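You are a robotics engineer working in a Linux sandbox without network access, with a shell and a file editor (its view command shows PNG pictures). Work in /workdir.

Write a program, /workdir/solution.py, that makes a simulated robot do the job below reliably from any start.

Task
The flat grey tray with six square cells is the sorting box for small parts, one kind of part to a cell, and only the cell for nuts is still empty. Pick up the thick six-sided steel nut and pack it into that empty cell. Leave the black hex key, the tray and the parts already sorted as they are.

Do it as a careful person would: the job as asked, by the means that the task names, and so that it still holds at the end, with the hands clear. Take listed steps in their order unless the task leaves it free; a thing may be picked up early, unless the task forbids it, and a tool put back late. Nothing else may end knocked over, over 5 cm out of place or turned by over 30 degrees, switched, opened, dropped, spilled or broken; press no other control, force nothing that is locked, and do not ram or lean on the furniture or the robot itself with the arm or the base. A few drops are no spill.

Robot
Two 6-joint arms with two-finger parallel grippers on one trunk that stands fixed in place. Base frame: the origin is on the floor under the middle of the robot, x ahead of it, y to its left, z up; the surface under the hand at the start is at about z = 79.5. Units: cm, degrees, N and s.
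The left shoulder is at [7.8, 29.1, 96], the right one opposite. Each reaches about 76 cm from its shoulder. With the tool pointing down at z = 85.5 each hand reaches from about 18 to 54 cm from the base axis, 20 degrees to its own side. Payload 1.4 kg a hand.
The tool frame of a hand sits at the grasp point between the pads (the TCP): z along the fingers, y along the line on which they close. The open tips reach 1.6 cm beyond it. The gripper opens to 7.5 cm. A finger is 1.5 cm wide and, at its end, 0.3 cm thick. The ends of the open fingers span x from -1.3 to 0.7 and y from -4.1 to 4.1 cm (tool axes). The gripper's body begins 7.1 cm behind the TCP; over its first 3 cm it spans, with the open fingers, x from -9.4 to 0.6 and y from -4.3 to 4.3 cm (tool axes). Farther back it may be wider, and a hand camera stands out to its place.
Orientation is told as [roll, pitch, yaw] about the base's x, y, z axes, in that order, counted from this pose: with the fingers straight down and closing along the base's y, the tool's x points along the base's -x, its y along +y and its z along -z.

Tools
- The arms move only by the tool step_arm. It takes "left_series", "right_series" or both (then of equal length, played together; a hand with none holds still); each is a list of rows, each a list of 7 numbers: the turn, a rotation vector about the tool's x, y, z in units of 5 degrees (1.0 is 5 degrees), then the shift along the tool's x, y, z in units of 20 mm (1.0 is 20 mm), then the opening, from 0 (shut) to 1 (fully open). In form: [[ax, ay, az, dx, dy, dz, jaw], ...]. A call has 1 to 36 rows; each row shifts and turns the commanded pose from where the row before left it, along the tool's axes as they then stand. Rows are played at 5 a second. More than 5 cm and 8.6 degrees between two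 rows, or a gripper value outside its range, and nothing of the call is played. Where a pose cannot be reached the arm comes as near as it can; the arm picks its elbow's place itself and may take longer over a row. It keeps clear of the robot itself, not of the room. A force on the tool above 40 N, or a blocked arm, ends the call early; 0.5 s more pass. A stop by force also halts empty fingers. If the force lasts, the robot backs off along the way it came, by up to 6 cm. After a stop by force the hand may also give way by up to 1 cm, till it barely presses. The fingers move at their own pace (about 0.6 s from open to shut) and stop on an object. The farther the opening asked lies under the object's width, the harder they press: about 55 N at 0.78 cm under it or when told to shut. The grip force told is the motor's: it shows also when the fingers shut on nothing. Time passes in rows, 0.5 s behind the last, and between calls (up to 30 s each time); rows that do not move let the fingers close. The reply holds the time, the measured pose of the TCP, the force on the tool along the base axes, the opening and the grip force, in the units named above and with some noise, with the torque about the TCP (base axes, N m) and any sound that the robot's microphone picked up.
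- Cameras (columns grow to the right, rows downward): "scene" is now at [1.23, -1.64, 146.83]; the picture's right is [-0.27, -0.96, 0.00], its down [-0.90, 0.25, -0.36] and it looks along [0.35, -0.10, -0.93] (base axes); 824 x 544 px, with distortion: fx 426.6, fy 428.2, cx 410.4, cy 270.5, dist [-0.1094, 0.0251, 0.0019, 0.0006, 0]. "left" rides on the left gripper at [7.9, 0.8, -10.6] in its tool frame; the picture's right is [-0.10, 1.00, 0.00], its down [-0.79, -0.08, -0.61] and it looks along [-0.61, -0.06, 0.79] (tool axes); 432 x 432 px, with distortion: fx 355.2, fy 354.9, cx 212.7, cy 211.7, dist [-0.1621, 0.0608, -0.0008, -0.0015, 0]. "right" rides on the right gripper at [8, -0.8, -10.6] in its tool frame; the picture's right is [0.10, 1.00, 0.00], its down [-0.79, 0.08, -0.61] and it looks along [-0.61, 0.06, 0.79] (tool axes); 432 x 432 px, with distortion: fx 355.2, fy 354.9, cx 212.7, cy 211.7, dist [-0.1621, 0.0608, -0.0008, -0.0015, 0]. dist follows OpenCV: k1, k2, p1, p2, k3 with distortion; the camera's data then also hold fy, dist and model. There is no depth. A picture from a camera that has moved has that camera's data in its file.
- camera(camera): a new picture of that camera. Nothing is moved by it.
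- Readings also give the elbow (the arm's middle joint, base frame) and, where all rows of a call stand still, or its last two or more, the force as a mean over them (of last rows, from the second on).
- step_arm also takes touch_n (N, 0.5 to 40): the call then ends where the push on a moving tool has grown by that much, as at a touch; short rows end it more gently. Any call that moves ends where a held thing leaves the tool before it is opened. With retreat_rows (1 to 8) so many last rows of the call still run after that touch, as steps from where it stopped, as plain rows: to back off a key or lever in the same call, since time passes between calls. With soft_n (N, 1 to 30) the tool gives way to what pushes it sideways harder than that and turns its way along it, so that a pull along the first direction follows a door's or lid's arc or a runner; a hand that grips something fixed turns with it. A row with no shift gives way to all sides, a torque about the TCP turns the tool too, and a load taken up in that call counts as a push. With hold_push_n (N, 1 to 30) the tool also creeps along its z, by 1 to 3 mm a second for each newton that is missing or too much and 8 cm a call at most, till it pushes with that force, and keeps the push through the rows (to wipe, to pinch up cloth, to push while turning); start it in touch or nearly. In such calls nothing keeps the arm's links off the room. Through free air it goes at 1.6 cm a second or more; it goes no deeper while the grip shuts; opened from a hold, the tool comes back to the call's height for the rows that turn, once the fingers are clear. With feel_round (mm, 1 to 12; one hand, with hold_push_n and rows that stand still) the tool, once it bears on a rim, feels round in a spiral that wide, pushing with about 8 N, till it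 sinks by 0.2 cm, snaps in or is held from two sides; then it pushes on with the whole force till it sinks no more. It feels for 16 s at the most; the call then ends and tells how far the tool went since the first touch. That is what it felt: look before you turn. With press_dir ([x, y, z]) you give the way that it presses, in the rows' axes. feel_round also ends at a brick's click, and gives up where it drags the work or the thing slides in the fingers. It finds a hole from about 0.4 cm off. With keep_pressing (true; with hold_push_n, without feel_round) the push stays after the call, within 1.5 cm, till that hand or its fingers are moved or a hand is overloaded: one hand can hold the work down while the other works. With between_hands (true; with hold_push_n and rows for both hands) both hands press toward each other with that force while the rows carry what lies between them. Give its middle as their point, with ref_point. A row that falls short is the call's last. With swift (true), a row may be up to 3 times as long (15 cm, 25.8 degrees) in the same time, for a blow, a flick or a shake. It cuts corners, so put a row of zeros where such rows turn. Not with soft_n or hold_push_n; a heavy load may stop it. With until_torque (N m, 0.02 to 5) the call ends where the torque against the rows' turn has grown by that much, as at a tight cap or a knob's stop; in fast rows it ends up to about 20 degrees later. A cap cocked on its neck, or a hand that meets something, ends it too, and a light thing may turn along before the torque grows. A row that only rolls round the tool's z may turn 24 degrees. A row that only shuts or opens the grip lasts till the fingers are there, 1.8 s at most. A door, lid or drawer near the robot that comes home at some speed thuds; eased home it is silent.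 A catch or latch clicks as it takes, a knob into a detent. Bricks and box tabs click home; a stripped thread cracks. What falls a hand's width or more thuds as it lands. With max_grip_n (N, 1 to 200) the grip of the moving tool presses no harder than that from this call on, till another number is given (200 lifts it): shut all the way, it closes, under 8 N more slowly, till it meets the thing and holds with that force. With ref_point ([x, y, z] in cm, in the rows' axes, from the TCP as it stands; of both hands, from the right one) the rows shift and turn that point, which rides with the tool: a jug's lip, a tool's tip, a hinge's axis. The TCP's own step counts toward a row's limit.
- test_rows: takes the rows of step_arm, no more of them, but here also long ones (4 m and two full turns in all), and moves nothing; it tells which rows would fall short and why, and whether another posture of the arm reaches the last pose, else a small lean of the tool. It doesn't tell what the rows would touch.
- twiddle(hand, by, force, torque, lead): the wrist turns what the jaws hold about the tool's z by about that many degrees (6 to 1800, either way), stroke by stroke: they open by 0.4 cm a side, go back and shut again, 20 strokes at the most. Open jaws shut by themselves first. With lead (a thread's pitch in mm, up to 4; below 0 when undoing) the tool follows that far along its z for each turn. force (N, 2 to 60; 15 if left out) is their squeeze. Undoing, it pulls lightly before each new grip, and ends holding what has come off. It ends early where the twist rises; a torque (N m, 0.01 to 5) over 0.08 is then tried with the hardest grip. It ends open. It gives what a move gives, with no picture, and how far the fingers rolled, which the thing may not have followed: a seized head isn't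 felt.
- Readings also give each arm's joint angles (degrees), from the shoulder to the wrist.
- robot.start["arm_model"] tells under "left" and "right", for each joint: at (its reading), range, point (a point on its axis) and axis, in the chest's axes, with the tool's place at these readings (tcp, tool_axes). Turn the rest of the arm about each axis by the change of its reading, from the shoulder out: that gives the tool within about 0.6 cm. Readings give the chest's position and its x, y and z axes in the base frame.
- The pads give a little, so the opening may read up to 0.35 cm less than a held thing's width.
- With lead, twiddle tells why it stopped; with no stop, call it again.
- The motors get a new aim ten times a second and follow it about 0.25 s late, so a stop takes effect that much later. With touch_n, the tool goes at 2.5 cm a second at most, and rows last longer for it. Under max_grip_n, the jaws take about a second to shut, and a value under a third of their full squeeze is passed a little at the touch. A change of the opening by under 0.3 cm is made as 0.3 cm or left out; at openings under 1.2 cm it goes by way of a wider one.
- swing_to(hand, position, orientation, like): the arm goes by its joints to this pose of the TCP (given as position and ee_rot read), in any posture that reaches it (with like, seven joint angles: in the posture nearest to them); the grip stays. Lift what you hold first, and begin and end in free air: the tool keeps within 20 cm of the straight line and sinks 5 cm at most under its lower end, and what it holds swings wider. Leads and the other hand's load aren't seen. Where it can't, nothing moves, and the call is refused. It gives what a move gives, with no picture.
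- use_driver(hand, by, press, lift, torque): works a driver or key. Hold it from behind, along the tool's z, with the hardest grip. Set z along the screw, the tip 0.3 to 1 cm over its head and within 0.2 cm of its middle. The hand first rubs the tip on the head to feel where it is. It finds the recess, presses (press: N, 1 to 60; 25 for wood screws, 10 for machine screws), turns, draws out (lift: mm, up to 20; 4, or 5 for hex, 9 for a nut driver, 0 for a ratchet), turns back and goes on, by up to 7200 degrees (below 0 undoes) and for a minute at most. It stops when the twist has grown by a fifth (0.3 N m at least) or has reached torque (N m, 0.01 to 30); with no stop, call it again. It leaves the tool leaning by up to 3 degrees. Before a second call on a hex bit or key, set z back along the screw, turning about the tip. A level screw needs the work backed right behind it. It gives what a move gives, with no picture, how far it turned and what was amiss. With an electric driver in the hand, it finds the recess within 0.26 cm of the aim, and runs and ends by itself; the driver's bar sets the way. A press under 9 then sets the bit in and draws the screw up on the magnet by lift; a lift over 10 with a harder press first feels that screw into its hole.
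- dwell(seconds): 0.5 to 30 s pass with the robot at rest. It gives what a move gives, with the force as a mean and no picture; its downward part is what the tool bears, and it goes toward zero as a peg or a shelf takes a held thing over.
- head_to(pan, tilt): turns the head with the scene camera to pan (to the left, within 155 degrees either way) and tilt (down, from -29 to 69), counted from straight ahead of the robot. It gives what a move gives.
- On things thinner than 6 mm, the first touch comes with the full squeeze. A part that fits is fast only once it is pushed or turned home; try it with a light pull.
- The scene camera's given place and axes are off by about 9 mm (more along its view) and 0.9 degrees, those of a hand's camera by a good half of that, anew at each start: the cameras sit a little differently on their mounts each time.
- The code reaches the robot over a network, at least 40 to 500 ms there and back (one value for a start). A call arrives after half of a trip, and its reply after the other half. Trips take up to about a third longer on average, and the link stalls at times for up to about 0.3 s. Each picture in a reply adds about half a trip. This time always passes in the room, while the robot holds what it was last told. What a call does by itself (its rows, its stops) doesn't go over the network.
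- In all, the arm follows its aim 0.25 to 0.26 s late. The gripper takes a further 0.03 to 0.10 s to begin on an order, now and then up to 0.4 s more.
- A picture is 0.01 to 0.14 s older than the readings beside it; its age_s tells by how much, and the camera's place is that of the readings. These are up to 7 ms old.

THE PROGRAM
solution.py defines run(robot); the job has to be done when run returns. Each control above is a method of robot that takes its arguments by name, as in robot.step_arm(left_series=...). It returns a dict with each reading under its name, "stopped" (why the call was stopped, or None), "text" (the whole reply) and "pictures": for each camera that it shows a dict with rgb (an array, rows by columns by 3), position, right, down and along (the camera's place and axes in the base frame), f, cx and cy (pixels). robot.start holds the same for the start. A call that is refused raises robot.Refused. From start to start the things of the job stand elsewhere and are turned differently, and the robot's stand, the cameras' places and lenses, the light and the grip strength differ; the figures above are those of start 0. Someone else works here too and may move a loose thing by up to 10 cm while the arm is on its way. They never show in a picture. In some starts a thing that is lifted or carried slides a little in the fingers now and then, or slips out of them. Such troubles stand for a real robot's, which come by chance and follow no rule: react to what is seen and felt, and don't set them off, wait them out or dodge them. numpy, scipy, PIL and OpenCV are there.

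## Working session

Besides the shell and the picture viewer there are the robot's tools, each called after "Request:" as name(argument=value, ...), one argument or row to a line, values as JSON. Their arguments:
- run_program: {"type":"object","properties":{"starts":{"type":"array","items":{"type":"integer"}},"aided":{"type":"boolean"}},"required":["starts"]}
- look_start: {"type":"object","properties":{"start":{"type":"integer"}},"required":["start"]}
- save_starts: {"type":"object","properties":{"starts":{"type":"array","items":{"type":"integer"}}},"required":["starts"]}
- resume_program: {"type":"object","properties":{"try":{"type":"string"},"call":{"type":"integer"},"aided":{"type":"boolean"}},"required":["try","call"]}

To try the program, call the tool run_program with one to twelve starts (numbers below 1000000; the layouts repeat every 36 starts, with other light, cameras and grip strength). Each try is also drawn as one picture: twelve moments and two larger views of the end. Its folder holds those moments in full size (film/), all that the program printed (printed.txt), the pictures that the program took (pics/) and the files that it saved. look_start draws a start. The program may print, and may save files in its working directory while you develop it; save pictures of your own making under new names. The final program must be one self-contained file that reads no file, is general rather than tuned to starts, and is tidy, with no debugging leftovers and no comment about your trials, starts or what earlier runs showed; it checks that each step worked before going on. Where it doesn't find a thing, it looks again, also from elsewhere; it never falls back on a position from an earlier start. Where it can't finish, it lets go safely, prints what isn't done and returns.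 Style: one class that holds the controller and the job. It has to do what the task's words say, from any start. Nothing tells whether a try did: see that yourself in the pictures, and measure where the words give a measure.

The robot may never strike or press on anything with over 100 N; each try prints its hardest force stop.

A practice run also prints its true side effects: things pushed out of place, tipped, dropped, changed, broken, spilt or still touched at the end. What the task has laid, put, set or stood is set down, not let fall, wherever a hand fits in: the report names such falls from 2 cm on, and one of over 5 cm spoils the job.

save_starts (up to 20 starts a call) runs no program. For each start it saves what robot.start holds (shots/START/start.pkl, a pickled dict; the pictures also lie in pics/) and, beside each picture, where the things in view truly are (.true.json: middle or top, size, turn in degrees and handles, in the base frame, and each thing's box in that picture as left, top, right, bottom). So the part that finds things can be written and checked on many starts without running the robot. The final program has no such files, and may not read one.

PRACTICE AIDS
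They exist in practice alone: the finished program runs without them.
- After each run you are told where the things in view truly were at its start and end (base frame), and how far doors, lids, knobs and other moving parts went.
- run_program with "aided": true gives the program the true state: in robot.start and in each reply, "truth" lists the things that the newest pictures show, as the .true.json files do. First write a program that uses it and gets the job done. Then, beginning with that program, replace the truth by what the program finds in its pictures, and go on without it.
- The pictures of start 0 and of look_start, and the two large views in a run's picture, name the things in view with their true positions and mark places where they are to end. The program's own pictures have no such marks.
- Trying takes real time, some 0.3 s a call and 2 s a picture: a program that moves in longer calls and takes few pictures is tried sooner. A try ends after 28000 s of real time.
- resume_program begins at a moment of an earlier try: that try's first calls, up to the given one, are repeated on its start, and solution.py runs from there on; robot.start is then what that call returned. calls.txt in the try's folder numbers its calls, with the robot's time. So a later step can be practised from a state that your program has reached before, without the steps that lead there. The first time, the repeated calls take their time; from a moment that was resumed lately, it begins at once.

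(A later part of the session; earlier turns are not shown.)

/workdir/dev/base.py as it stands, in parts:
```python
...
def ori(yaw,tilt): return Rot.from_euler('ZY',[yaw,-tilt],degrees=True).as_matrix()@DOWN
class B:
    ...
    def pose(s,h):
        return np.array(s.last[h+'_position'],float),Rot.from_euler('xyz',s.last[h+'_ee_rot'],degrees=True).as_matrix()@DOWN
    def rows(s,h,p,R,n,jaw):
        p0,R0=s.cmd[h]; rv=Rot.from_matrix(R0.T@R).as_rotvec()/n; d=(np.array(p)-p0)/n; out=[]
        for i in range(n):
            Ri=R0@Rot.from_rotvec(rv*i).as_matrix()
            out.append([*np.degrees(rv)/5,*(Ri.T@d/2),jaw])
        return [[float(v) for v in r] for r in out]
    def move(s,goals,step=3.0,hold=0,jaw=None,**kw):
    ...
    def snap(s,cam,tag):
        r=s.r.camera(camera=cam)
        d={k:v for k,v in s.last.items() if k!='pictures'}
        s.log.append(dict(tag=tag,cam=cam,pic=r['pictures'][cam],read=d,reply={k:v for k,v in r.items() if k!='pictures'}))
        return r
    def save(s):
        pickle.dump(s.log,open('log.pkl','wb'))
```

View /tmp/a.png

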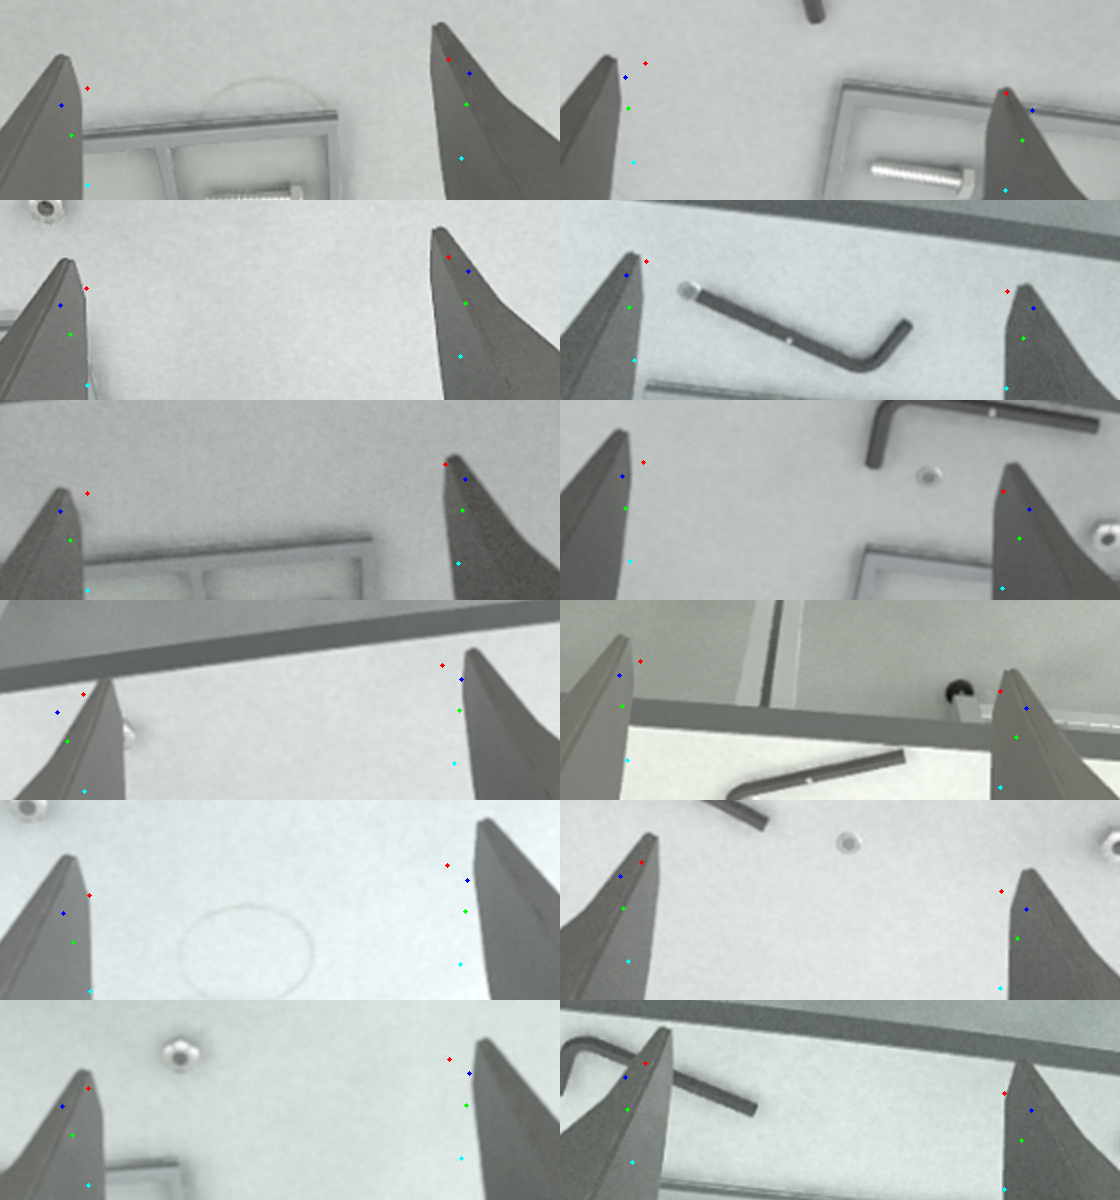

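```bash
cd /workdir; cat dev/base.py > solution.py; cat >> solution.py <<'E'
SH={'left':np.array([6,30.]),'right':np.array([6,-30.])}
def tilt_for(d): return float(np.clip((d-45)*2.25,0,40))
def run(robot):
    b=B(robot)
    b.move({'left':(np.array([22,35,102.]),ori(0,0)),'right':(np.array([22,-35,102.]),ori(0,0))})
    robot.head_to(pan=0,tilt=52)
    r=b.snap('scene','parked')
    T={t['name']:t for t in robot.start['truth']}
    nut=np.array(T['nut']['centre']); well=np.array(T['middle front tray well']['top'])
    h=min(SH,key=lambda k:max(np.linalg.norm(nut[:2]-SH[k]),np.linalg.norm(well[:2]-SH[k])))
    d=nut[:2]-SH[h]; az=np.degrees(np.arctan2(d[1],d[0])); tilt=tilt_for(np.linalg.norm(d))
    yaw=az+(T['nut']['yaw']-az+30)%60-30
    R=ori(yaw,tilt); print(h,nut,az,yaw,tilt)
    tip=lambda P,R:np.array(P,float)-R@[0,0,1.6]
    b.move({h:(tip([*nut[:2],90],R),R)},jaw=0.55); b.snap(h,'n10')
    b.move({h:(tip([*nut[:2],85],R),R)}); b.snap(h,'n5')
    b.move({h:(tip([*nut[:2],82],R),R)}); b.snap(h,'n2')
    b.move({h:(tip([*nut[:2],77.5],R),R)},step=0.3,touch_n=4); print(b.last['text'][:300]); b.snap(h,'n0')
    r=robot.step_arm(**{h+'_series':[[0,0,0,0,0,0,0.55]]*2}); b.last=r; print(b.pose(h)[0],r[h+'_wrist_force'])
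    b.cmd[h]=b.pose(h)
    b.move({h:b.cmd[h]},jaw=0,hold=3); b.snap(h,'shut')
    b.move({h:(b.cmd[h][0]+[0,0,3.5],b.cmd[h][1])}); b.snap(h,'lift')
    d=well[:2]-SH[h]; az=np.degrees(np.arctan2(d[1],d[0])); tilt=tilt_for(np.linalg.norm(d)-1); R=ori(az,tilt)
    w=well[:2]-d/np.linalg.norm(d)*1
    b.move({h:(tip([*w,83.5],R),R)},step=1.5); b.snap(h,'w3'); b.snap('scene','w3')
    b.move({h:(tip([*w,78],R),R)},step=0.3,touch_n=4); print(b.last['text'][:300]); b.snap(h,'w0')
    b.cmd[h]=b.pose(h)
    b.move({h:b.cmd[h]},jaw=0.45,hold=3); b.snap(h,'open')
    b.move({h:(b.cmd[h][0]+[0,0,6],b.cmd[h][1])}); b.snap(h,'up')
    b.move({h:(np.array([22,35 if h=='left' else -35,102.]),ori(0,0))}); b.snap('scene','end')
    b.save()
E
```

```text
(no output)
```

Request:
run_program(
  starts=[0,8,25],
  aided=true,
)

```text
start 0: the program ran to its end; ended at 33 s after 27 calls; force stops 0; side effects: none; picture: runs/005_start0/film.png
truly, at the start (base frame, cm): nut middle [33.6, 2.7, 79.9], turned 46.0 degrees; middle front tray well top [49.5, 5.0, 79.8], turned -90.0 degrees; hex key middle [36.3, -14.7, 79.9], turned -161.0 degrees; bolt middle [49.4, -4.2, 80.8], turned -90.0 degrees; bolt middle [49.5, 14.4, 80.8], turned -90.0 degrees; six-well puck tray middle [54.2, 5.0, 80.1], turned -90.0 degrees; bolt middle [59.0, -4.2, 80.8], turned -90.0 degrees; bolt middle [59.0, 14.2, 80.8], turned -90.0 degrees; insulating tape middle [59.0, 5.0, 80.8], turned -90.0 degrees; ring gauge middle [65.5, -27.0, 80.2], turned -90.0 degrees; puck carrier middle [64.5, 34.0, 80.1], turned -90.0 degrees
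truly, at the end (base frame, cm): nut middle [33.6, 2.7, 79.9], turned 46.0 degrees; middle front tray well top [49.5, 5.0, 79.8], turned -90.0 degrees; hex key middle [36.3, -14.7, 79.9], turned -161.0 degrees; bolt middle [49.5, 14.4, 80.8], turned -90.0 degrees
truly, parts that move: stop button slides from 0 (shut) to 4 (open) mm: -0 at the start, -0 to -0 on the way, -0 at the end; reset button slides from 0 (shut) to 4 (open) mm: -0 at the start, -0 to -0 on the way, -0 at the end; start button slides from 0 (shut) to 4 (open) mm: -0 at the start, -0 to -0 on the way, -0 at the end; jog button slides from 0 (shut) to 4 (open) mm: -0 at the start, -0 to -0 on the way, -0 at the end; read button slides from 0 (shut) to 4 (open) mm: -0 at the start, -0 to -0 on the way, -0 at the end; zero button slides from 0 (shut) to 4 (open) mm: -0 at the start, -0 to -0 on the way, -0 at the end
left t 2.5 cmd [ 22.  35. 102.] err [ 0.45  0.06 -0.14] rot [ 0.6 -0.3 -0.1] F [2.1, -0.5, -0.5] w 7.5 None []
right t 2.5 cmd [ 22. -35. 102.] err [ 0.15 -0.13  0.1 ] rot [-0.4 -0.1 -0.1] F [2.5, 0.1, 1.2] w 7.5 None []
left [33.6  2.7 79.9] -44.68691142497935 -74.0 0.0
left t 7.9 cmd [33.6  2.7 91.6] err [-0.15  0.22 -0.06] rot [-0.23 -0.28  0.5 ] F [-5.8, 8.2, -2.1] w 4.09 None []
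left t 9.6 cmd [33.6  2.7 86.6] err [ 0.14 -0.05  0.42] rot [-0.49 -0.46  0.3 ] F [0.1, 0.0, 2.2] w 4.09 None []
left t 11.1 cmd [33.6  2.7 83.6] err [-0.05  0.02  0.44] rot [-0.33 -0.3   0.2 ] F [0.1, 0.4, 1.5] w 4.09 None []
left t 12.7 cmd [33.6  2.7 79.1] err [-0.04  0.09  4.88] rot [-0.26 -0.18  0.3 ] F [0.2, 0.0, -0.3] w 4.09 stopped in row 2 (left hand): the force on the tool changed by as much as was asked; the commanded pose now lies on the row's line, as far along as the tool got []
time_s: 12.7
left_position: [33.56, 2.79, 83.98]
left_ee_rot: [0.1, -0.3, -73.7]
left_wrist_force: [0.2, 0.0, -0.3]
left_wrist_torque: [-0.02, 0.01, -0.02]
left_width: 4.09
left_grip_force: 0.1
left_joint angles: [47.5, 39.3, 0.0, 84.0, 56.4, 90.0, -26.2]
left_elbow: [18.61, 16.22, 116.41]
right_pos
[33.56  2.79 83.98] [-0.1, 0.8, -0.5]
left t 16.2 cmd [33.56  2.79 83.98] err [-0.07  0.05  0.07] rot [ 0.29  0.08 -0.1 ] F [-0.7, 1.2, 0.1] w 0.0 None []
left t 17.9 cmd [33.56  2.79 87.48] err [-0.11  0.1  -0.68] rot [ 1.01  0.82 -0.1 ] F [0.4, 0.0, -2.0] w 0.0 None []
left t 21.4 cmd [48.41  5.63 85.08] err [ 0.05 -0.28  0.4 ] rot [ 0.03 -0.15 -0.6 ] F [-7.5, 4.9, 1.2] w 0.0 None []
left t 23.6 cmd [48.41  5.63 79.58] err [-0.03 -0.27  5.7 ] rot [ 0.26  0.06 -0.58] F [-5.0, 2.9, -0.4] w 0.0 stopped in row 2 (left hand): the force on the tool changed by as much as was asked; the commanded pose now lies on the row's line, as far along as the tool got []
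time_s: 23.6
left_position: [48.38, 5.36, 85.28]
left_ee_rot: [0.2, -9.2, -30.5]
left_wrist_force: [-5.0, 2.9, -0.4]
left_wrist_torque: [-0.05, -0.02, 0.0]
left_width: 0.0
left_grip_force: 31.5
left_joint angles: [30.2, 57.6, 0.0, 47.1, 66.1, 90.1, -0.3]
left_elbow: [27.0, 17.8, 110.08]
right_positi
left t 26.3 cmd [48.38  5.36 85.28] err [-0.02 -0.05  0.01] rot [-0.  -0.  -0.1] F [-0.3, 0.3, 0.0] w 3.41 None []
left t 27.9 cmd [48.38  5.36 91.28] err [ 0.26 -0.09  0.55] rot [-0.46 -0.78  0.2 ] F [-5.8, 3.7, -1.2] w 3.41 None []
left t 32.0 cmd [ 22.  35. 102.] err [ 0.07 -0.39  0.3 ] rot [ 0.3 -0.1  0.2] F [3.1, -0.5, 1.4] w 3.41 None []

start 8: the program ran to its end; ended at 41 s after 27 calls; force stops 0; side effects: none; picture: runs/005_start8/film.png
truly, at the start (base frame, cm): nut middle [43.5, 9.7, 79.9], turned 101.0 degrees; middle front tray well top [65.3, -4.1, 79.8], turned -90.0 degrees; hex key middle [44.8, -13.7, 79.9], turned -75.0 degrees; bolt middle [65.3, 5.3, 80.8], turned -90.0 degrees; bolt middle [65.2, -13.3, 80.8], turned -90.0 degrees
truly, at the end (base frame, cm): nut middle [43.5, 9.7, 79.9], turned 101.0 degrees; middle front tray well top [65.3, -4.1, 79.8], turned -90.0 degrees; hex key middle [44.8, -13.7, 79.9], turned -75.0 degrees
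truly, parts that move: jog button slides from 0 (shut) to 4 (open) mm: -0 at the start, -0 to -0 on the way, -0 at the end; read button slides from 0 (shut) to 4 (open) mm: -0 at the start, -0 to -0 on the way, -0 at the end; reset button slides from 0 (shut) to 4 (open) mm: -0 at the start, -0 to -0 on the way, -0 at the end; zero button slides from 0 (shut) to 4 (open) mm: -0 at the start, -0 to -0 on the way, -0 at the end; stop button slides from 0 (shut) to 4 (open) mm: -0 at the start, -0 to -0 on the way, -0 at the end; start button slides from 0 (shut) to 4 (open) mm: -0 at the start, -0 to -0 on the way, -0 at the end
-0.04] rot [ 0.5 -0.2  0. ] F [3.1, -1.2, 1.2] w 7.51 None []
right t 2.8 cmd [ 22. -35. 102.] err [ 0.21 -0.32 -0.14] rot [-0.5  0.1 -0.3] F [-1.1, 1.9, -1.1] w 7.51 None []
right [43.5  9.7 79.9] 46.632339501537686 41.0 21.62431078138343
right t 9.3 cmd [43.06  9.31 91.49] err [ 0.36 -0.26  0.8 ] rot [ 0.8  -0.07 -0.38] F [-5.1, -6.1, -0.4] w 4.11 None []
right t 11.4 cmd [43.06  9.31 86.49] err [ 0.14 -0.12 -0.68] rot [-0.26  0.87 -0.26] F [7.0, 8.0, 2.4] w 4.11 None []
right t 13.2 cmd [43.06  9.31 83.49] err [ 0.12 -0.04  0.01] rot [ 0.07  0.49 -0.25] F [5.0, 4.3, 0.7] w 4.11 None []
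right t 15.3 cmd [43.06  9.31 78.99] err [ 0.09 -0.14  4.3 ] rot [ 0.01  0.7  -0.32] F [-1.0, -1.6, -0.5] w 4.11 stopped in row 2 (right hand): the force on the tool changed by as much as was asked; the commanded pose now lies on the row's line, as far along as the tool got []
time_s: 15.3
left_position: [22.27, 35.13, 101.93]
left_ee_rot: [0.5, -0.1, 0.1]
left_wrist_force: [0.2, -0.9, 0.3]
left_wrist_torque: [0.0, -0.03, 0.0]
left_width: 7.51
left_grip_force: 0.0
left_joint angles: [-13.6, -12.4, 0.0, 106.7, 85.5, 90.5, -13.5]
left_elbow: [2.39, 29.1, 121.79]
right_posit
[43.14  9.19 83.3 ] [-0.4, -2.0, -1.0]
right t 19.5 cmd [43.14  9.19 83.3 ] err [ 0.01 -0.01  0.01] rot [-0.07 -0.06 -0.04] F [-0.9, -1.3, -1.5] w 0.0 None []
right t 21.6 cmd [43.14  9.19 86.8 ] err [ 0.12 -0.01 -0.56] rot [-0.27  0.17 -0.04] F [-5.7, -5.6, -2.0] w 0.0 None []
right t 26.6 cmd [63.44 -4.91 84.73] err [-0.37  0.22  0.56] rot [-0.01 -0.55  0.01] F [-13.5, -5.8, -0.4] w 0.0 None []
right t 29.7 cmd [63.44 -4.91 79.23] err [-0.23  0.23  5.97] rot [ 0.07 -0.73  0.01] F [-4.1, -0.8, -0.5] w 0.0 stopped in row 3 (right hand): the force on the tool changed by as much as was asked; the commanded pose now lies on the row's line, as far along as the tool got []
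time_s: 29.7
left_position: [22.26, 35.13, 101.93]
left_ee_rot: [0.5, -0.1, 0.1]
left_wrist_force: [-1.0, 0.6, 0.1]
left_wrist_torque: [0.04, -0.05, -0.01]
left_width: 7.51
left_grip_force: 0.0
left_joint angles: [-13.6, -12.4, 0.0, 106.7, 85.5, 90.5, -13.5]
left_elbow: [2.39, 29.1, 121.79]
right_po
right t 32.5 cmd [63.21 -4.68 85.2 ] err [0.1  0.   0.35] rot [ 0.04 -0.09 -0.  ] F [-5.0, -1.5, -0.5] w 3.4 None []
right t 34.6 cmd [63.21 -4.68 91.2 ] err [ 0.15 -0.06  0.27] rot [ 0.12 -0.27  0.  ] F [7.5, 4.0, 0.7] w 3.4 None []
right t 39.8 cmd [ 22. -35. 102.] err [ 0.29 -0.25  0.25] rot [ 0.3 -0.4  0.1] F [-0.1, 2.1, -0.3] w 3.4 None []

start 25: the program ran to its end; ended at 25 s after 27 calls; force stops 0; side effects: none; picture: runs/005_start25/film.png
truly, at the start (base frame, cm): nut middle [55.8, 19.4, 79.9], turned 179.0 degrees; middle front tray well top [65.3, 4.8, 79.8], turned -90.0 degrees; hex key middle [55.6, -14.1, 79.9], turned -97.0 degrees; bolt middle [65.2, -4.4, 80.8], turned -90.0 degrees; bolt middle [65.3, 14.2, 80.8], turned -90.0 degrees
truly, at the end (base frame, cm): nut middle [55.8, 19.4, 79.9], turned 179.0 degrees; middle front tray well top [65.3, 4.8, 79.8], turned -90.0 degrees; hex key middle [55.6, -14.1, 79.9], turned -97.0 degrees
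truly, parts that move: start button slides from 0 (shut) to 4 (open) mm: -0 at the start, -0 to -0 on the way, -0 at the end; stop button slides from 0 (shut) to 4 (open) mm: -0 at the start, -0 to -0 on the way, -0 at the end; reset button slides from 0 (shut) to 4 (open) mm: -0 at the start, -0 to -0 on the way, -0 at the end; jog button slides from 0 (shut) to 4 (open) mm: -0 at the start, -0 to -0 on the way, -0 at the end; direction switch turns from -30 (shut) to 30 (open) degrees: -30 at the start, -30 to -30 on the way, -30 at the end; read button slides from 0 (shut) to 4 (open) mm: -0 at the start, -0 to -0 on the way, -0 at the end; camera hold switch turns from -30 (shut) to 30 (open) degrees: -30 at the start, -30 to -30 on the way, -30 at the end; zero button slides from 0 (shut) to 4 (open) mm: -0 at the start, -0 to -0 on the way, -0 at the end
02.] err [ 0.09 -0.05  0.  ] rot [-0.   0.3  0.1] F [3.0, -0.3, 2.5] w 7.51 None []
right t 2.9 cmd [ 22. -35. 102.] err [ 0.19 -0.19 -0.13] rot [-0.5 -0.1  0.1] F [1.0, -0.7, 0.0] w 7.51 None []
left [55.8 19.4 79.9] -12.016162092683228 -0.9999999999999964 13.310137046007409
left t 7.4 cmd [55.43 19.41 91.56] err [0.36 0.07 0.74] rot [-0.6  -1.18 -0.14] F [-9.4, 2.3, -1.9] w 4.11 None []
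left t 8.6 cmd [55.43 19.41 86.56] err [ 0.28  0.03 -0.03] rot [-0.39  0.02 -0.09] F [7.0, -1.6, 2.0] w 4.11 None []
left t 9.4 cmd [55.43 19.41 83.56] err [ 0.06  0.04 -0.11] rot [-0.28  0.52 -0.17] F [11.0, -1.9, 0.4] w 4.11 None []
left t 10.4 cmd [55.43 19.41 79.06] err [0.1  0.15 4.19] rot [-0.29  0.41  0.03] F [11.5, -2.1, 0.0] w 4.11 stopped in row 1 (left hand): the force on the tool changed by as much as was asked; the commanded pose now lies on the row's line, as far along as the tool got []
time_s: 10.4
left_position: [55.53, 19.56, 83.25]
left_ee_rot: [-0.3, -12.9, -0.9]
left_wrist_force: [11.5, -2.1, 0.0]
left_wrist_torque: [0.0, 0.09, -0.02]
left_width: 4.11
left_grip_force: 0.0
left_joint angles: [11.7, 58.1, 0.0, 50.8, 58.3, 92.1, 10.5]
left_elbow: [29.9, 25.1, 109.9]
right_positi
[55.31 19.52 82.76] [6.0, -0.1, -0.2]
left t 13.0 cmd [55.31 19.52 82.76] err [-0.1   0.01  0.04] rot [ 0.   0.2 -0. ] F [-3.5, 0.4, -1.1] w 0.0 None []
left t 14.1 cmd [55.31 19.52 86.26] err [-0.09  0.01 -0.17] rot [ 0.   0.2 -0. ] F [-6.0, 1.8, -2.4] w 0.0 None []
left t 16.9 cmd [63.43  5.59 84.73] err [0.02 0.28 1.18] rot [-0.13 -0.7   0.75] F [4.5, -1.1, 0.8] w 0.0 None []
left t 18.1 cmd [63.43  5.59 79.23] err [0.1  0.28 6.7 ] rot [-0.17 -0.8   0.55] F [-1.6, 0.3, 0.2] w 0.0 stopped in row 2 (left hand): the force on the tool changed by as much as was asked; the commanded pose now lies on the row's line, as far along as the tool got []
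time_s: 18.1
left_position: [63.53, 5.87, 85.93]
left_ee_rot: [0.2, -40.8, -22.6]
left_wrist_force: [-1.6, 0.3, 0.2]
left_wrist_torque: [0.02, 0.01, 0.05]
left_width: 0.0
left_grip_force: 33.3
left_joint angles: [22.8, 60.0, 0.0, 48.8, 30.4, 90.4, 0.2]
left_elbow: [28.89, 20.31, 109.18]
right_positi
left t 19.7 cmd [63.53  5.87 85.93] err [-0.04 -0.08  0.08] rot [ 0.07 -0.03 -0.03] F [-6.1, 2.6, -1.0] w 3.4 None []
left t 20.8 cmd [63.53  5.87 91.93] err [ 0.22 -0.16  0.83] rot [-0.49 -0.99 -0.07] F [-3.1, 0.4, -0.8] w 3.4 None []
left t 25.1 cmd [ 22.  35. 102.] err [ 0.44 -0.2   0.04] rot [-0.2  0.  -0.5] F [3.8, -2.3, 1.1] w 3.4 None []
```

```bash
cd /workdir; sed -i 's/^np.set_printoptions.*/&\n_f=open("out.txt","w")\nimport builtins\ndef print(*a): builtins.print(*a,file=_f,flush=True)/' dev/base.py; cat dev/base.py > solution.py; cat >> solution.py <<'E'
SH={'left':np.array([6,30.]),'right':np.array([6,-30.])}
def tilt_for(d): return float(np.clip((d-45)*2.25,0,40))
def run(robot):
    b=B(robot)
    b.move({'left':(np.array([22,35,102.]),ori(0,0)),'right':(np.array([22,-35,102.]),ori(0,0))})
    robot.head_to(pan=0,tilt=52)
    r=b.snap('scene','parked')
    T={t['name']:t for t in robot.start['truth']}
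    nut=np.array(T['nut']['centre']); well=np.array(T['middle front tray well']['top'])
    h=min(SH,key=lambda k:max(np.linalg.norm(nut[:2]-SH[k]),np.linalg.norm(well[:2]-SH[k])))
    d=nut[:2]-SH[h]; az=np.degrees(np.arctan2(d[1],d[0])); tilt=tilt_for(np.linalg.norm(d))
    yaw=az+(T['nut']['yaw']-az+30)%60-30
    R=ori(yaw,tilt); print(h,nut,az,yaw,tilt)
    tip=lambda P,R:np.array(P,float)-R@[0,0,1.6]
    b.move({h:(tip([*nut[:2],90],R),R)},jaw=0.55); b.snap(h,'n10')
    b.move({h:(tip([*nut[:2],85],R),R)}); b.snap(h,'n5')
    b.move({h:(tip([*nut[:2],82],R),R)}); b.snap(h,'n2')
    def down(xy,R,zs):
        for z in zs:
            b.move({h:(tip([*xy,z],R),R)},hold=2); p,Rm=b.pose(h); print('     tipcmd',round(z,2),'tip',p+Rm@[0,0,1.6],'meanF',b.last.get(h+'_mean force'))
            if p[2]-b.cmd[h][0][2]>1.8: break
    down(nut[:2],R,np.arange(81.5,76.4,-0.4)); b.snap(h,'n0')
    p,Rm=b.pose(h)
    b.move({h:(b.cmd[h][0]+[0,0,1.0],R)},hold=2);b.snap(h,'n0b')
    b.move({h:b.cmd[h]},jaw=0,hold=3); b.snap(h,'shut')
    b.move({h:(p+[0,0,3.5],b.cmd[h][1])}); b.snap(h,'lift')
    d=well[:2]-SH[h]; az=np.degrees(np.arctan2(d[1],d[0])); tilt=tilt_for(np.linalg.norm(d)-1); R=ori(az,tilt)
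    w=well[:2]-d/np.linalg.norm(d)*1
    b.move({h:(tip([*w,83.5],R),R)},step=1.5); b.snap(h,'w3'); b.snap('scene','w3')
    down(w,R,np.arange(82.5,76.4,-0.5)); b.snap(h,'w0')
    p,Rm=b.pose(h)
    b.move({h:(b.cmd[h][0]+[0,0,1.0],R)},hold=2)
    b.move({h:b.cmd[h]},jaw=0.45,hold=3); b.snap(h,'open')
    b.move({h:(p+[0,0,6],b.cmd[h][1])}); b.snap(h,'up')
    b.move({h:(np.array([22,35 if h=='left' else -35,102.]),ori(0,0))}); b.snap('scene','end')
    b.save()
E
```

```text
(no output)
```

Request:
run_program(
  starts=[0,8,25],
  aided=true,
)

```text
start 0: the program ran to its end; ended at 62 s after 48 calls; force stops 0; side effects: none; picture: runs/006_start0/film.png
truly, at the start (base frame, cm): nut middle [33.6, 2.7, 79.9], turned 46.0 degrees; middle front tray well top [49.5, 5.0, 79.8], turned -90.0 degrees; hex key middle [36.3, -14.7, 79.9], turned -161.0 degrees; bolt middle [49.4, -4.2, 80.8], turned -90.0 degrees; bolt middle [49.5, 14.4, 80.8], turned -90.0 degrees; six-well puck tray middle [54.2, 5.0, 80.1], turned -90.0 degrees; bolt middle [59.0, -4.2, 80.8], turned -90.0 degrees; bolt middle [59.0, 14.2, 80.8], turned -90.0 degrees; insulating tape middle [59.0, 5.0, 80.8], turned -90.0 degrees; ring gauge middle [65.5, -27.0, 80.2], turned -90.0 degrees; puck carrier middle [64.5, 34.0, 80.1], turned -90.0 degrees
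truly, at the end (base frame, cm): nut middle [48.8, 5.6, 80.3], turned 90.0 degrees; middle front tray well top [49.5, 5.0, 79.8], turned -90.0 degrees; hex key middle [36.3, -14.7, 79.9], turned -161.0 degrees; bolt middle [49.5, 14.4, 80.8], turned -90.0 degrees
truly, parts that move: stop button slides from 0 (shut) to 4 (open) mm: -0 at the start, -0 to -0 on the way, -0 at the end; reset button slides from 0 (shut) to 4 (open) mm: -0 at the start, -0 to -0 on the way, -0 at the end; start button slides from 0 (shut) to 4 (open) mm: -0 at the start, -0 to -0 on the way, -0 at the end; jog button slides from 0 (shut) to 4 (open) mm: -0 at the start, -0 to -0 on the way, -0 at the end; read button slides from 0 (shut) to 4 (open) mm: -0 at the start, -0 to -0 on the way, -0 at the end; zero button slides from 0 (shut) to 4 (open) mm: -0 at the start, -0 to -0 on the way, -0 at the end

start 8: the program ran to its end; ended at 71 s after 47 calls; force stops 0; side effects: none; picture: runs/006_start8/film.png
truly, at the start (base frame, cm): nut middle [43.5, 9.7, 79.9], turned 101.0 degrees; middle front tray well top [65.3, -4.1, 79.8], turned -90.0 degrees; hex key middle [44.8, -13.7, 79.9], turned -75.0 degrees; bolt middle [65.3, 5.3, 80.8], turned -90.0 degrees; bolt middle [65.2, -13.3, 80.8], turned -90.0 degrees
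truly, at the end (base frame, cm): nut middle [64.7, -4.4, 80.3], turned 84.0 degrees; middle front tray well top [65.3, -4.1, 79.8], turned -90.0 degrees; hex key middle [44.8, -13.7, 79.9], turned -75.0 degrees
truly, parts that move: jog button slides from 0 (shut) to 4 (open) mm: -0 at the start, -0 to -0 on the way, -0 at the end; read button slides from 0 (shut) to 4 (open) mm: -0 at the start, -0 to -0 on the way, -0 at the end; reset button slides from 0 (shut) to 4 (open) mm: -0 at the start, -0 to -0 on the way, -0 at the end; zero button slides from 0 (shut) to 4 (open) mm: -0 at the start, -0 to -0 on the way, -0 at the end; stop button slides from 0 (shut) to 4 (open) mm: -0 at the start, -0 to -0 on the way, -0 at the end; start button slides from 0 (shut) to 4 (open) mm: -0 at the start, -0 to -0 on the way, -0 at the end

start 25: the program ran to its end; ended at 46 s after 45 calls; force stops 0; side effects: none; picture: runs/006_start25/film.png
truly, at the start (base frame, cm): nut middle [55.8, 19.4, 79.9], turned 179.0 degrees; middle front tray well top [65.3, 4.8, 79.8], turned -90.0 degrees; hex key middle [55.6, -14.1, 79.9], turned -97.0 degrees; bolt middle [65.2, -4.4, 80.8], turned -90.0 degrees; bolt middle [65.3, 14.2, 80.8], turned -90.0 degrees
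truly, at the end (base frame, cm): nut middle [64.9, 6.0, 80.3], turned 163.0 degrees; middle front tray well top [65.3, 4.8, 79.8], turned -90.0 degrees; hex key middle [55.6, -14.1, 79.9], turned -97.0 degrees
truly, parts that move: start button slides from 0 (shut) to 4 (open) mm: -0 at the start, -0 to -0 on the way, -0 at the end; stop button slides from 0 (shut) to 4 (open) mm: -0 at the start, -0 to -0 on the way, -0 at the end; reset button slides from 0 (shut) to 4 (open) mm: -0 at the start, -0 to -0 on the way, -0 at the end; jog button slides from 0 (shut) to 4 (open) mm: -0 at the start, -0 to -0 on the way, -0 at the end; direction switch turns from -30 (shut) to 30 (open) degrees: -30 at the start, -30 to -30 on the way, -30 at the end; read button slides from 0 (shut) to 4 (open) mm: -0 at the start, -0 to -0 on the way, -0 at the end; camera hold switch turns from -30 (shut) to 30 (open) degrees: -30 at the start, -30 to -30 on the way, -30 at the end; zero button slides from 0 (shut) to 4 (open) mm: -0 at the start, -0 to -0 on the way, -0 at the end
```

```bash
cd /workdir/runs; for s in 0 8 25; do echo == $s; grep -E 'tipcmd|^(left|right) \[' 006_start$s/out.txt | sed 's/  */ /g'; grep -o ' w [0-9.]*' 006_start$s/out.txt | uniq | tr '\n' ' '; done
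cat > /workdir/dev/mont.py <<'E'
import pickle,cv2,numpy as np,sys
tags=sys.argv[1].split(','); rows=[]
for d in sys.argv[2:]:
    L=pickle.load(open(f'/workdir/runs/{d}/log.pkl','rb'))
    r=[]
    for t in tags:
        c=[l for l in L if l['tag']==t and l['cam']!='scene']
        im=np.ascontiguousarray(c[-1]['pic']['rgb'][:300,66:366,::-1]) if c else np.zeros((300,300,3),np.uint8)
        cv2.putText(im,t,(5,290),0,0.6,(0,0,255),2); r.append(im)
    rows.append(np.hstack(r))
cv2.imwrite('/tmp/a.png',np.vstack(rows))
E
python3 /workdir/dev/mont.py n5,n2,n0,lift,w3,open 006_start{0,8,25}
```

```text
== 0
left [33.6 2.7 79.9] -44.68691142497935 -74.0 0.0
 tipcmd 81.5 tip [33.61 2.62 82.01] meanF [-0.34, 0.99, 1.74]
 tipcmd 81.1 tip [33.66 2.56 81.58] meanF [-0.41, 0.82, 1.61]
 tipcmd 80.7 tip [33.78 2.54 81.24] meanF [-0.58, 0.81, 1.37]
 tipcmd 80.3 tip [33.79 2.5 80.87] meanF [-0.56, 0.45, 1.29]
 tipcmd 79.9 tip [33.81 2.44 80.47] meanF [-0.09, -0.4, 2.27]
 tipcmd 79.5 tip [33.87 2.41 80.11] meanF [0.01, -0.2, 2.34]
 tipcmd 79.1 tip [33.79 2.46 79.61] meanF [0.34, -0.4, 1.85]
 tipcmd 78.7 tip [33.8 2.46 79.57] meanF [-0.78, 0.7, 3.74]
 tipcmd 78.3 tip [33.83 2.47 79.57] meanF [-0.11, -0.15, 6.09]
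 tipcmd 77.9 tip [33.81 2.45 79.55] meanF [0.34, -0.13, 7.3]
 tipcmd 77.5 tip [33.83 2.47 79.53] meanF [1.03, -0.98, 8.9]
 tipcmd 82.5 tip [48.91 5.32 83.39] meanF [0.07, -0.15, 2.22]
 tipcmd 82.0 tip [48.86 5.37 82.77] meanF [-1.45, 0.55, 1.67]
 tipcmd 81.5 tip [48.76 5.38 82.21] meanF [2.5, -1.66, 1.21]
 tipcmd 81.0 tip [48.85 5.35 81.87] meanF [0.55, -0.32, 1.72]
 tipcmd 80.5 tip [48.72 5.45 81.11] meanF [1.97, -1.64, 1.38]
 tipcmd 80.0 tip [48.79 5.36 80.84] meanF [0.3, 0.11, 1.79]
 tipcmd 79.5 tip [48.77 5.38 80.28] meanF [0.83, -0.58, 2.67]
 tipcmd 79.0 tip [48.79 5.4 80.25] meanF [0.57, -0.92, 3.88]
 tipcmd 78.5 tip [48.81 5.4 80.23] meanF [-2.21, 0.71, 5.4]
 tipcmd 78.0 tip [48.81 5.37 80.19] meanF [0.19, -0.17, 7.76]
 w 7.5  w 4.09  w 1.52  w 1.61  w 1.52  w 3.41 == 8
right [43.5 9.7 79.9] 46.632339501537686 41.0 21.62431078138343
 tipcmd 81.5 tip [43.6 9.64 81.71] meanF [-0.11, -0.12, 0.4]
 tipcmd 81.1 tip [43.65 9.74 81.5 ] meanF [3.64, 2.92, 0.66]
 tipcmd 80.7 tip [43.63 9.74 81.16] meanF [3.39, 3.3, 1.37]
 tipcmd 80.3 tip [43.73 9.83 81.13] meanF [-0.08, 0.14, 1.9]
 tipcmd 79.9 tip [43.74 9.92 80.86] meanF [-2.11, -2.76, 1.84]
 tipcmd 79.5 tip [43.72 9.91 80.38] meanF [1.95, 1.91, 1.62]
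 tipcmd 79.1 tip [43.69 9.91 80.09] meanF [0.36, -0.07, 2.08]
 tipcmd 78.7 tip [43.67 9.93 79.99] meanF [1.04, 0.67, 4.59]
 tipcmd 78.3 tip [43.67 9.94 79.97] meanF [2.36, 1.44, 5.57]
 tipcmd 77.9 tip [43.69 9.93 79.95] meanF [0.53, -0.3, 7.13]
 tipcmd 82.5 tip [64.56 -4.56 83.26] meanF [2.44, 1.38, 1.82]
 tipcmd 82.0 tip [64.49 -4.52 82.91] meanF [-2.06, -1.26, 1.8]
 tipcmd 81.5 tip [64.53 -4.48 82.3 ] meanF [2.38, 1.27, 1.7]
 tipcmd 81.0 tip [64.55 -4.46 82.05] meanF [-0.08, -0.23, 1.98]
 tipcmd 80.5 tip [64.51 -4.46 81.44] meanF [0.06, -0.01, 2.03]
 tipcmd 80.0 tip [64.5 -4.45 80.94] meanF [-2.88, -1.19, 2.38]
 tipcmd 79.5 tip [64.53 -4.45 80.32] meanF [-3.08, -1.27, 1.96]
 tipcmd 79.0 tip [64.72 -4.25 80.34] meanF [0.03, 0.16, 2.2]
 tipcmd 78.5 tip [64.99 -4.16 80.32] meanF [1.68, 0.4, 3.33]
 tipcmd 78.0 tip [65.12 -4.14 80.29] meanF [-5.71, -2.45, 4.23]
 w 7.51  w 4.11  w 4.08  w 4.11  w 1.5  w 3.4 == 25
left [55.8 19.4 79.9] -12.016162092683228 -0.9999999999999964 13.310137046007409
 tipcmd 81.5 tip [55.62 19.49 81.18] meanF [7.38, -1.09, 0.13]
 tipcmd 81.1 tip [55.75 19.46 80.96] meanF [2.42, -0.23, 0.55]
 tipcmd 80.7 tip [55.8 19.44 80.69] meanF [3.8, -0.73, 0.72]
 tipcmd 80.3 tip [55.96 19.41 80.57] meanF [3.66, -0.52, 1.41]
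 tipcmd 79.9 tip [55.75 19.45 80.09] meanF [-0.35, 0.73, 0.8]
 tipcmd 79.5 tip [55.91 19.38 79.89] meanF [-2.51, 0.72, 1.12]
 tipcmd 79.1 tip [55.96 19.39 79.88] meanF [4.41, -0.86, 3.32]
 tipcmd 78.7 tip [55.98 19.4 79.86] meanF [6.68, -1.38, 6.03]
 tipcmd 78.3 tip [55.98 19.4 79.84] meanF [7.72, -1.82, 7.48]
 tipcmd 77.9 tip [56. 19.41 79.82] meanF [8.7, -1.73, 8.3]
 tipcmd 82.5 tip [64.59 5.45 83.4 ] meanF [2.4, -0.82, 1.68]
 tipcmd 82.0 tip [64.56 5.4 82.87] meanF [-3.71, 1.84, 1.41]
 tipcmd 81.5 tip [64.63 5.34 82.56] meanF [1.04, -0.29, 2.21]
 tipcmd 81.0 tip [64.59 5.36 81.99] meanF [0.24, 0.28, 2.08]
 tipcmd 80.5 tip [64.56 5.37 81.32] meanF [2.68, -0.49, 1.5]
 tipcmd 80.0 tip [64.69 5.29 81.23] meanF [-0.9, 0.58, 2.43]
 tipcmd 79.5 tip [64.93 5.17 81.2 ] meanF [1.78, -0.93, 3.85]
 tipcmd 79.0 tip [65.12 5.11 81.2 ] meanF [0.94, -0.25, 4.36]
 w 7.51  w 4.11  w 1.59  w 1.55  w 1.52  w 3.33 
```

View /tmp/a.png

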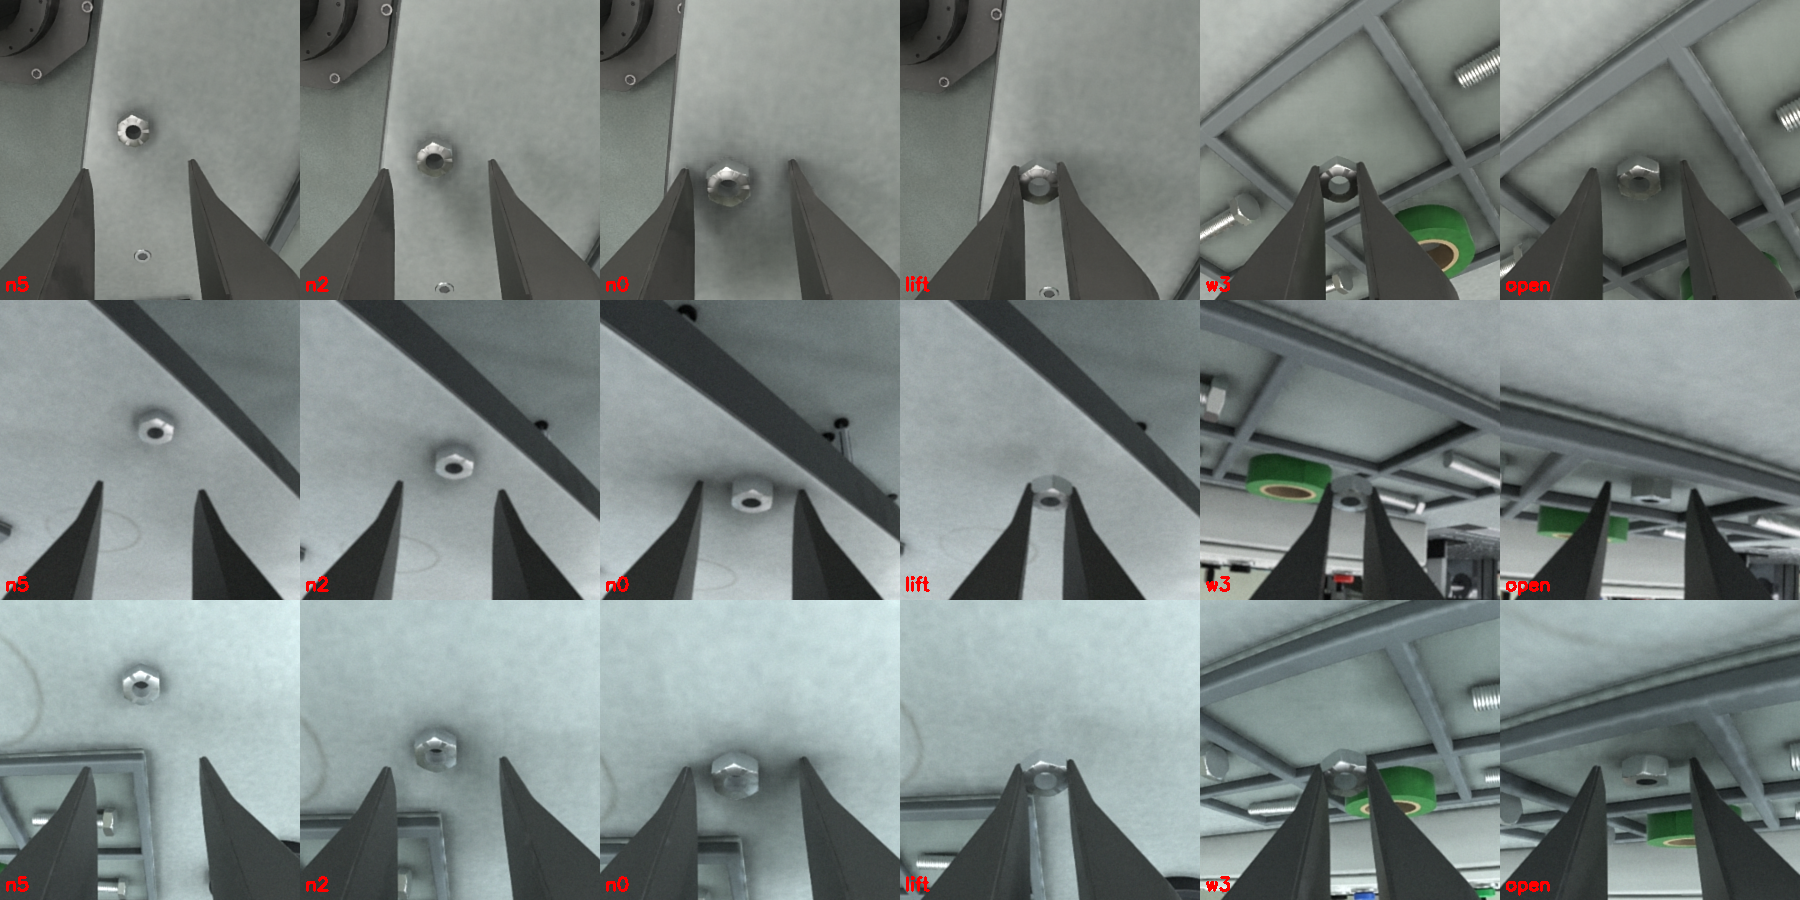

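```bash
cd /workdir/dev; cat > cam.py <<'E'
import numpy as np,pickle,cv2
from scipy.spatial.transform import Rotation as Rot
np.set_printoptions(precision=2,suppress=True,linewidth=200)
DOWN=np.diag([-1.,1,-1])
def proj(p,P):
    R=np.array([p['right'],p['down'],p['along']]); X=(P-p['position'])@R.T
    x=X[...,0]/X[...,2];y=X[...,1]/X[...,2];k1,k2,p1,p2,k3=p['dist'];r=x*x+y*y;g=1+k1*r+k2*r*r
    return np.stack([p['f']*(x*g+2*p1*x*y+p2*(r+2*x*x))+p['cx'],p['fy']*(y*g+p1*(r+2*y*y)+2*p2*x*y)+p['cy']],-1)
def rect(p,c,half,res,z):
    xs=np.arange(half[0],-half[0],-res)+c[0]; ys=np.arange(half[1],-half[1],-res)+c[1]
    X,Y=np.meshgrid(xs,ys,indexing='ij'); u=proj(p,np.stack([X,Y,0*X+z],-1)).astype(np.float32)
    return cv2.remap(p['rgb'],u[...,0],u[...,1],cv2.INTER_CUBIC)
def load(d): return pickle.load(open(f'/workdir/runs/{d}/log.pkl','rb'))
E
python3 - <<'E'
from cam import *
r=[];r2=[]
for d in('006_start0','006_start8','006_start25'):
    L=load(d);T={t['name']:t for t in L[0]['reply']['truth']}
    w=T['middle front tray well']['top']
    l=L[-1];r.append(rect(l['pic'],(w[0]-1,w[1]),(20,18),1/16,80.7)[...,::-1])
    l=[l for l in L if l['tag']=='w0'][0]; r2.append(cv2.resize(l['pic']['rgb'][...,::-1],(576,576),interpolation=cv2.INTER_CUBIC))
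cv2.imwrite('/tmp/a.png',np.vstack([np.hstack(r),np.hstack(r2)]))
E
```

```text
(no output)
```

View /tmp/a.png

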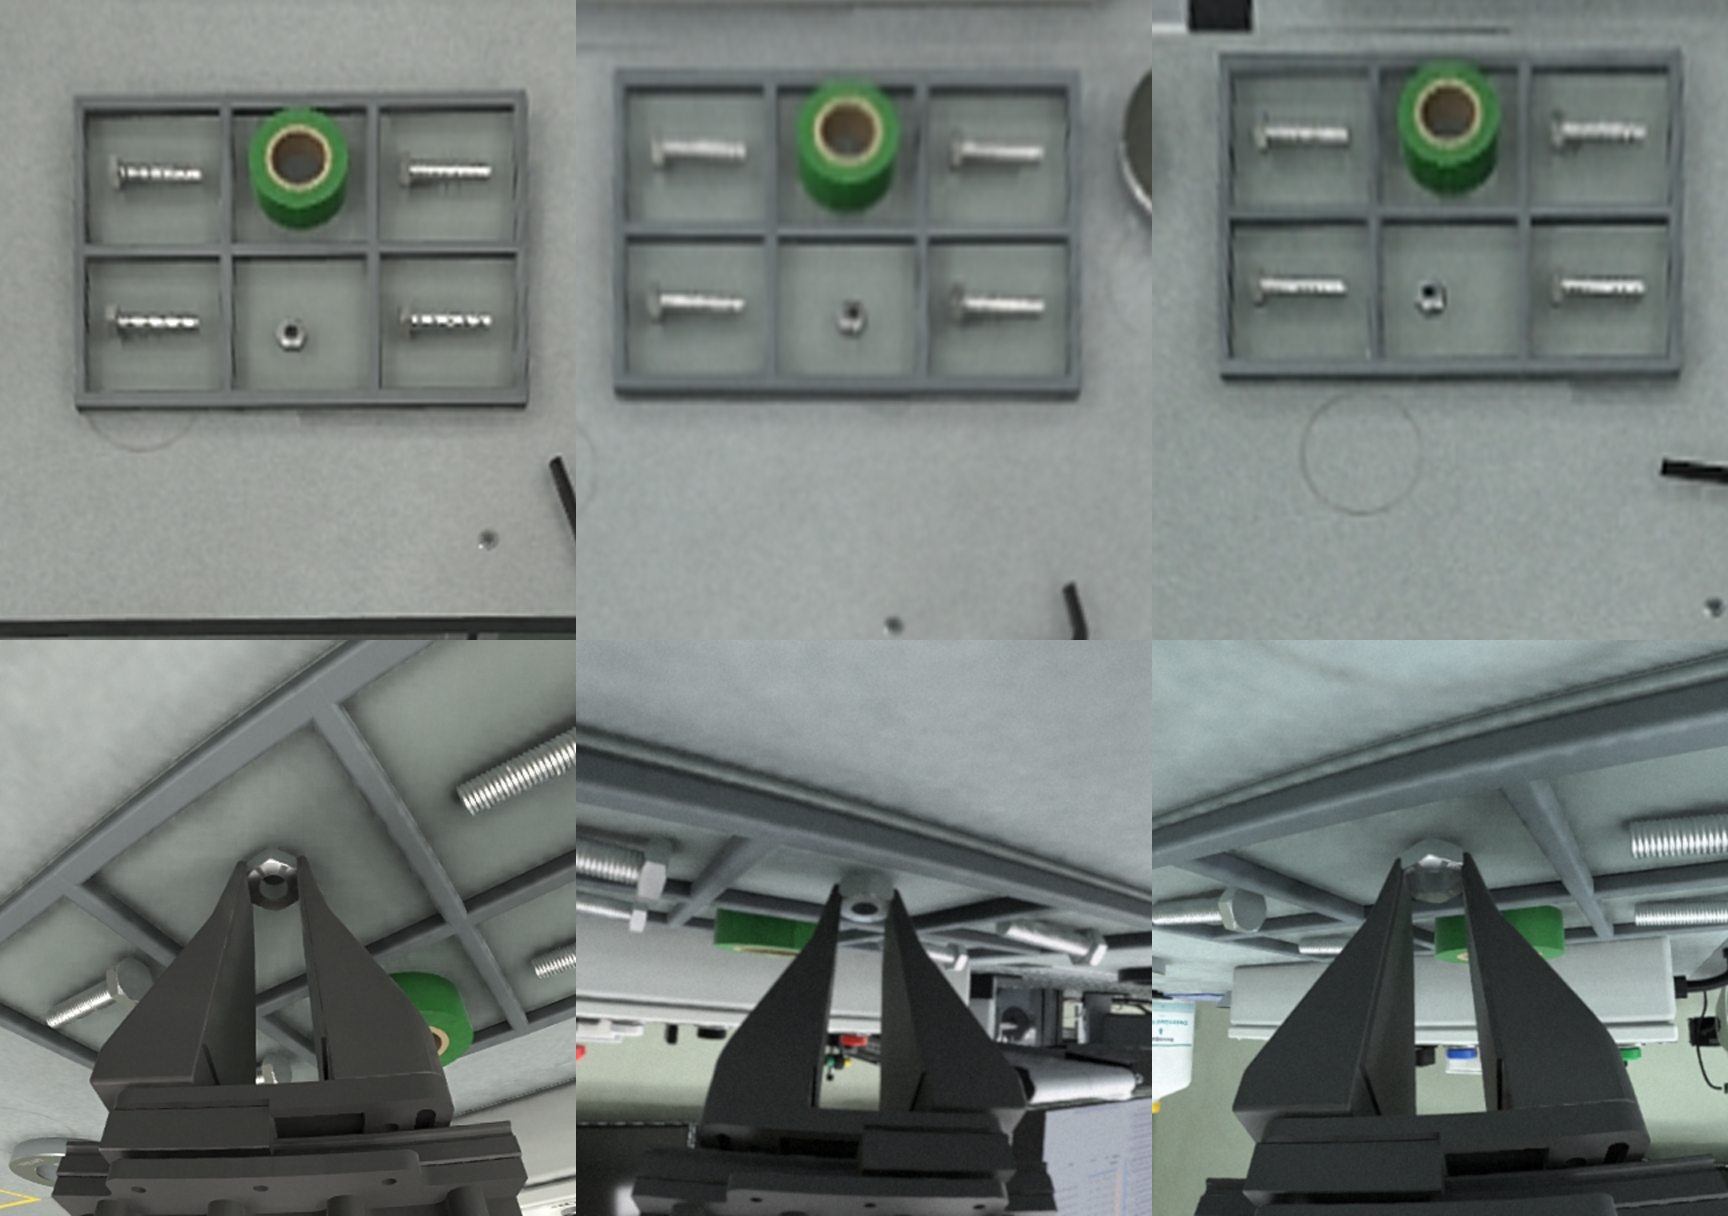

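```bash
cd /workdir/dev; python3 - <<'E'
from cam import *
pts={'006_start0':[(199,130),(200,158),(194,185)],'006_start8':[(222,130),(220,165),(218,197)],'006_start25':[(207,85),(202,150),(200,175)]}
rows=[]
for d,pp in pts.items():
    L=load(d);r=[]
    for t,(u,v) in zip(('n5','n2','n0'),pp):
        l=[l for l in L if l['tag']==t][0]; im=l['pic']['rgb'][v-35:v+35,u-35:u+35,::-1]
        r.append(cv2.resize(im,(315,315),interpolation=cv2.INTER_CUBIC))
    l=[l for l in L if l['tag']=='n5'][0]; im=l['pic']['rgb'][150:255,115:325,::-1]; im=(255*(im/255.)**0.6).astype(np.uint8)
    r.append(cv2.resize(im,(630,315),interpolation=cv2.INTER_CUBIC))
    rows.append(np.hstack(r))
cv2.imwrite('/tmp/a.png',np.vstack(rows))
E
```

```text
(no output)
```

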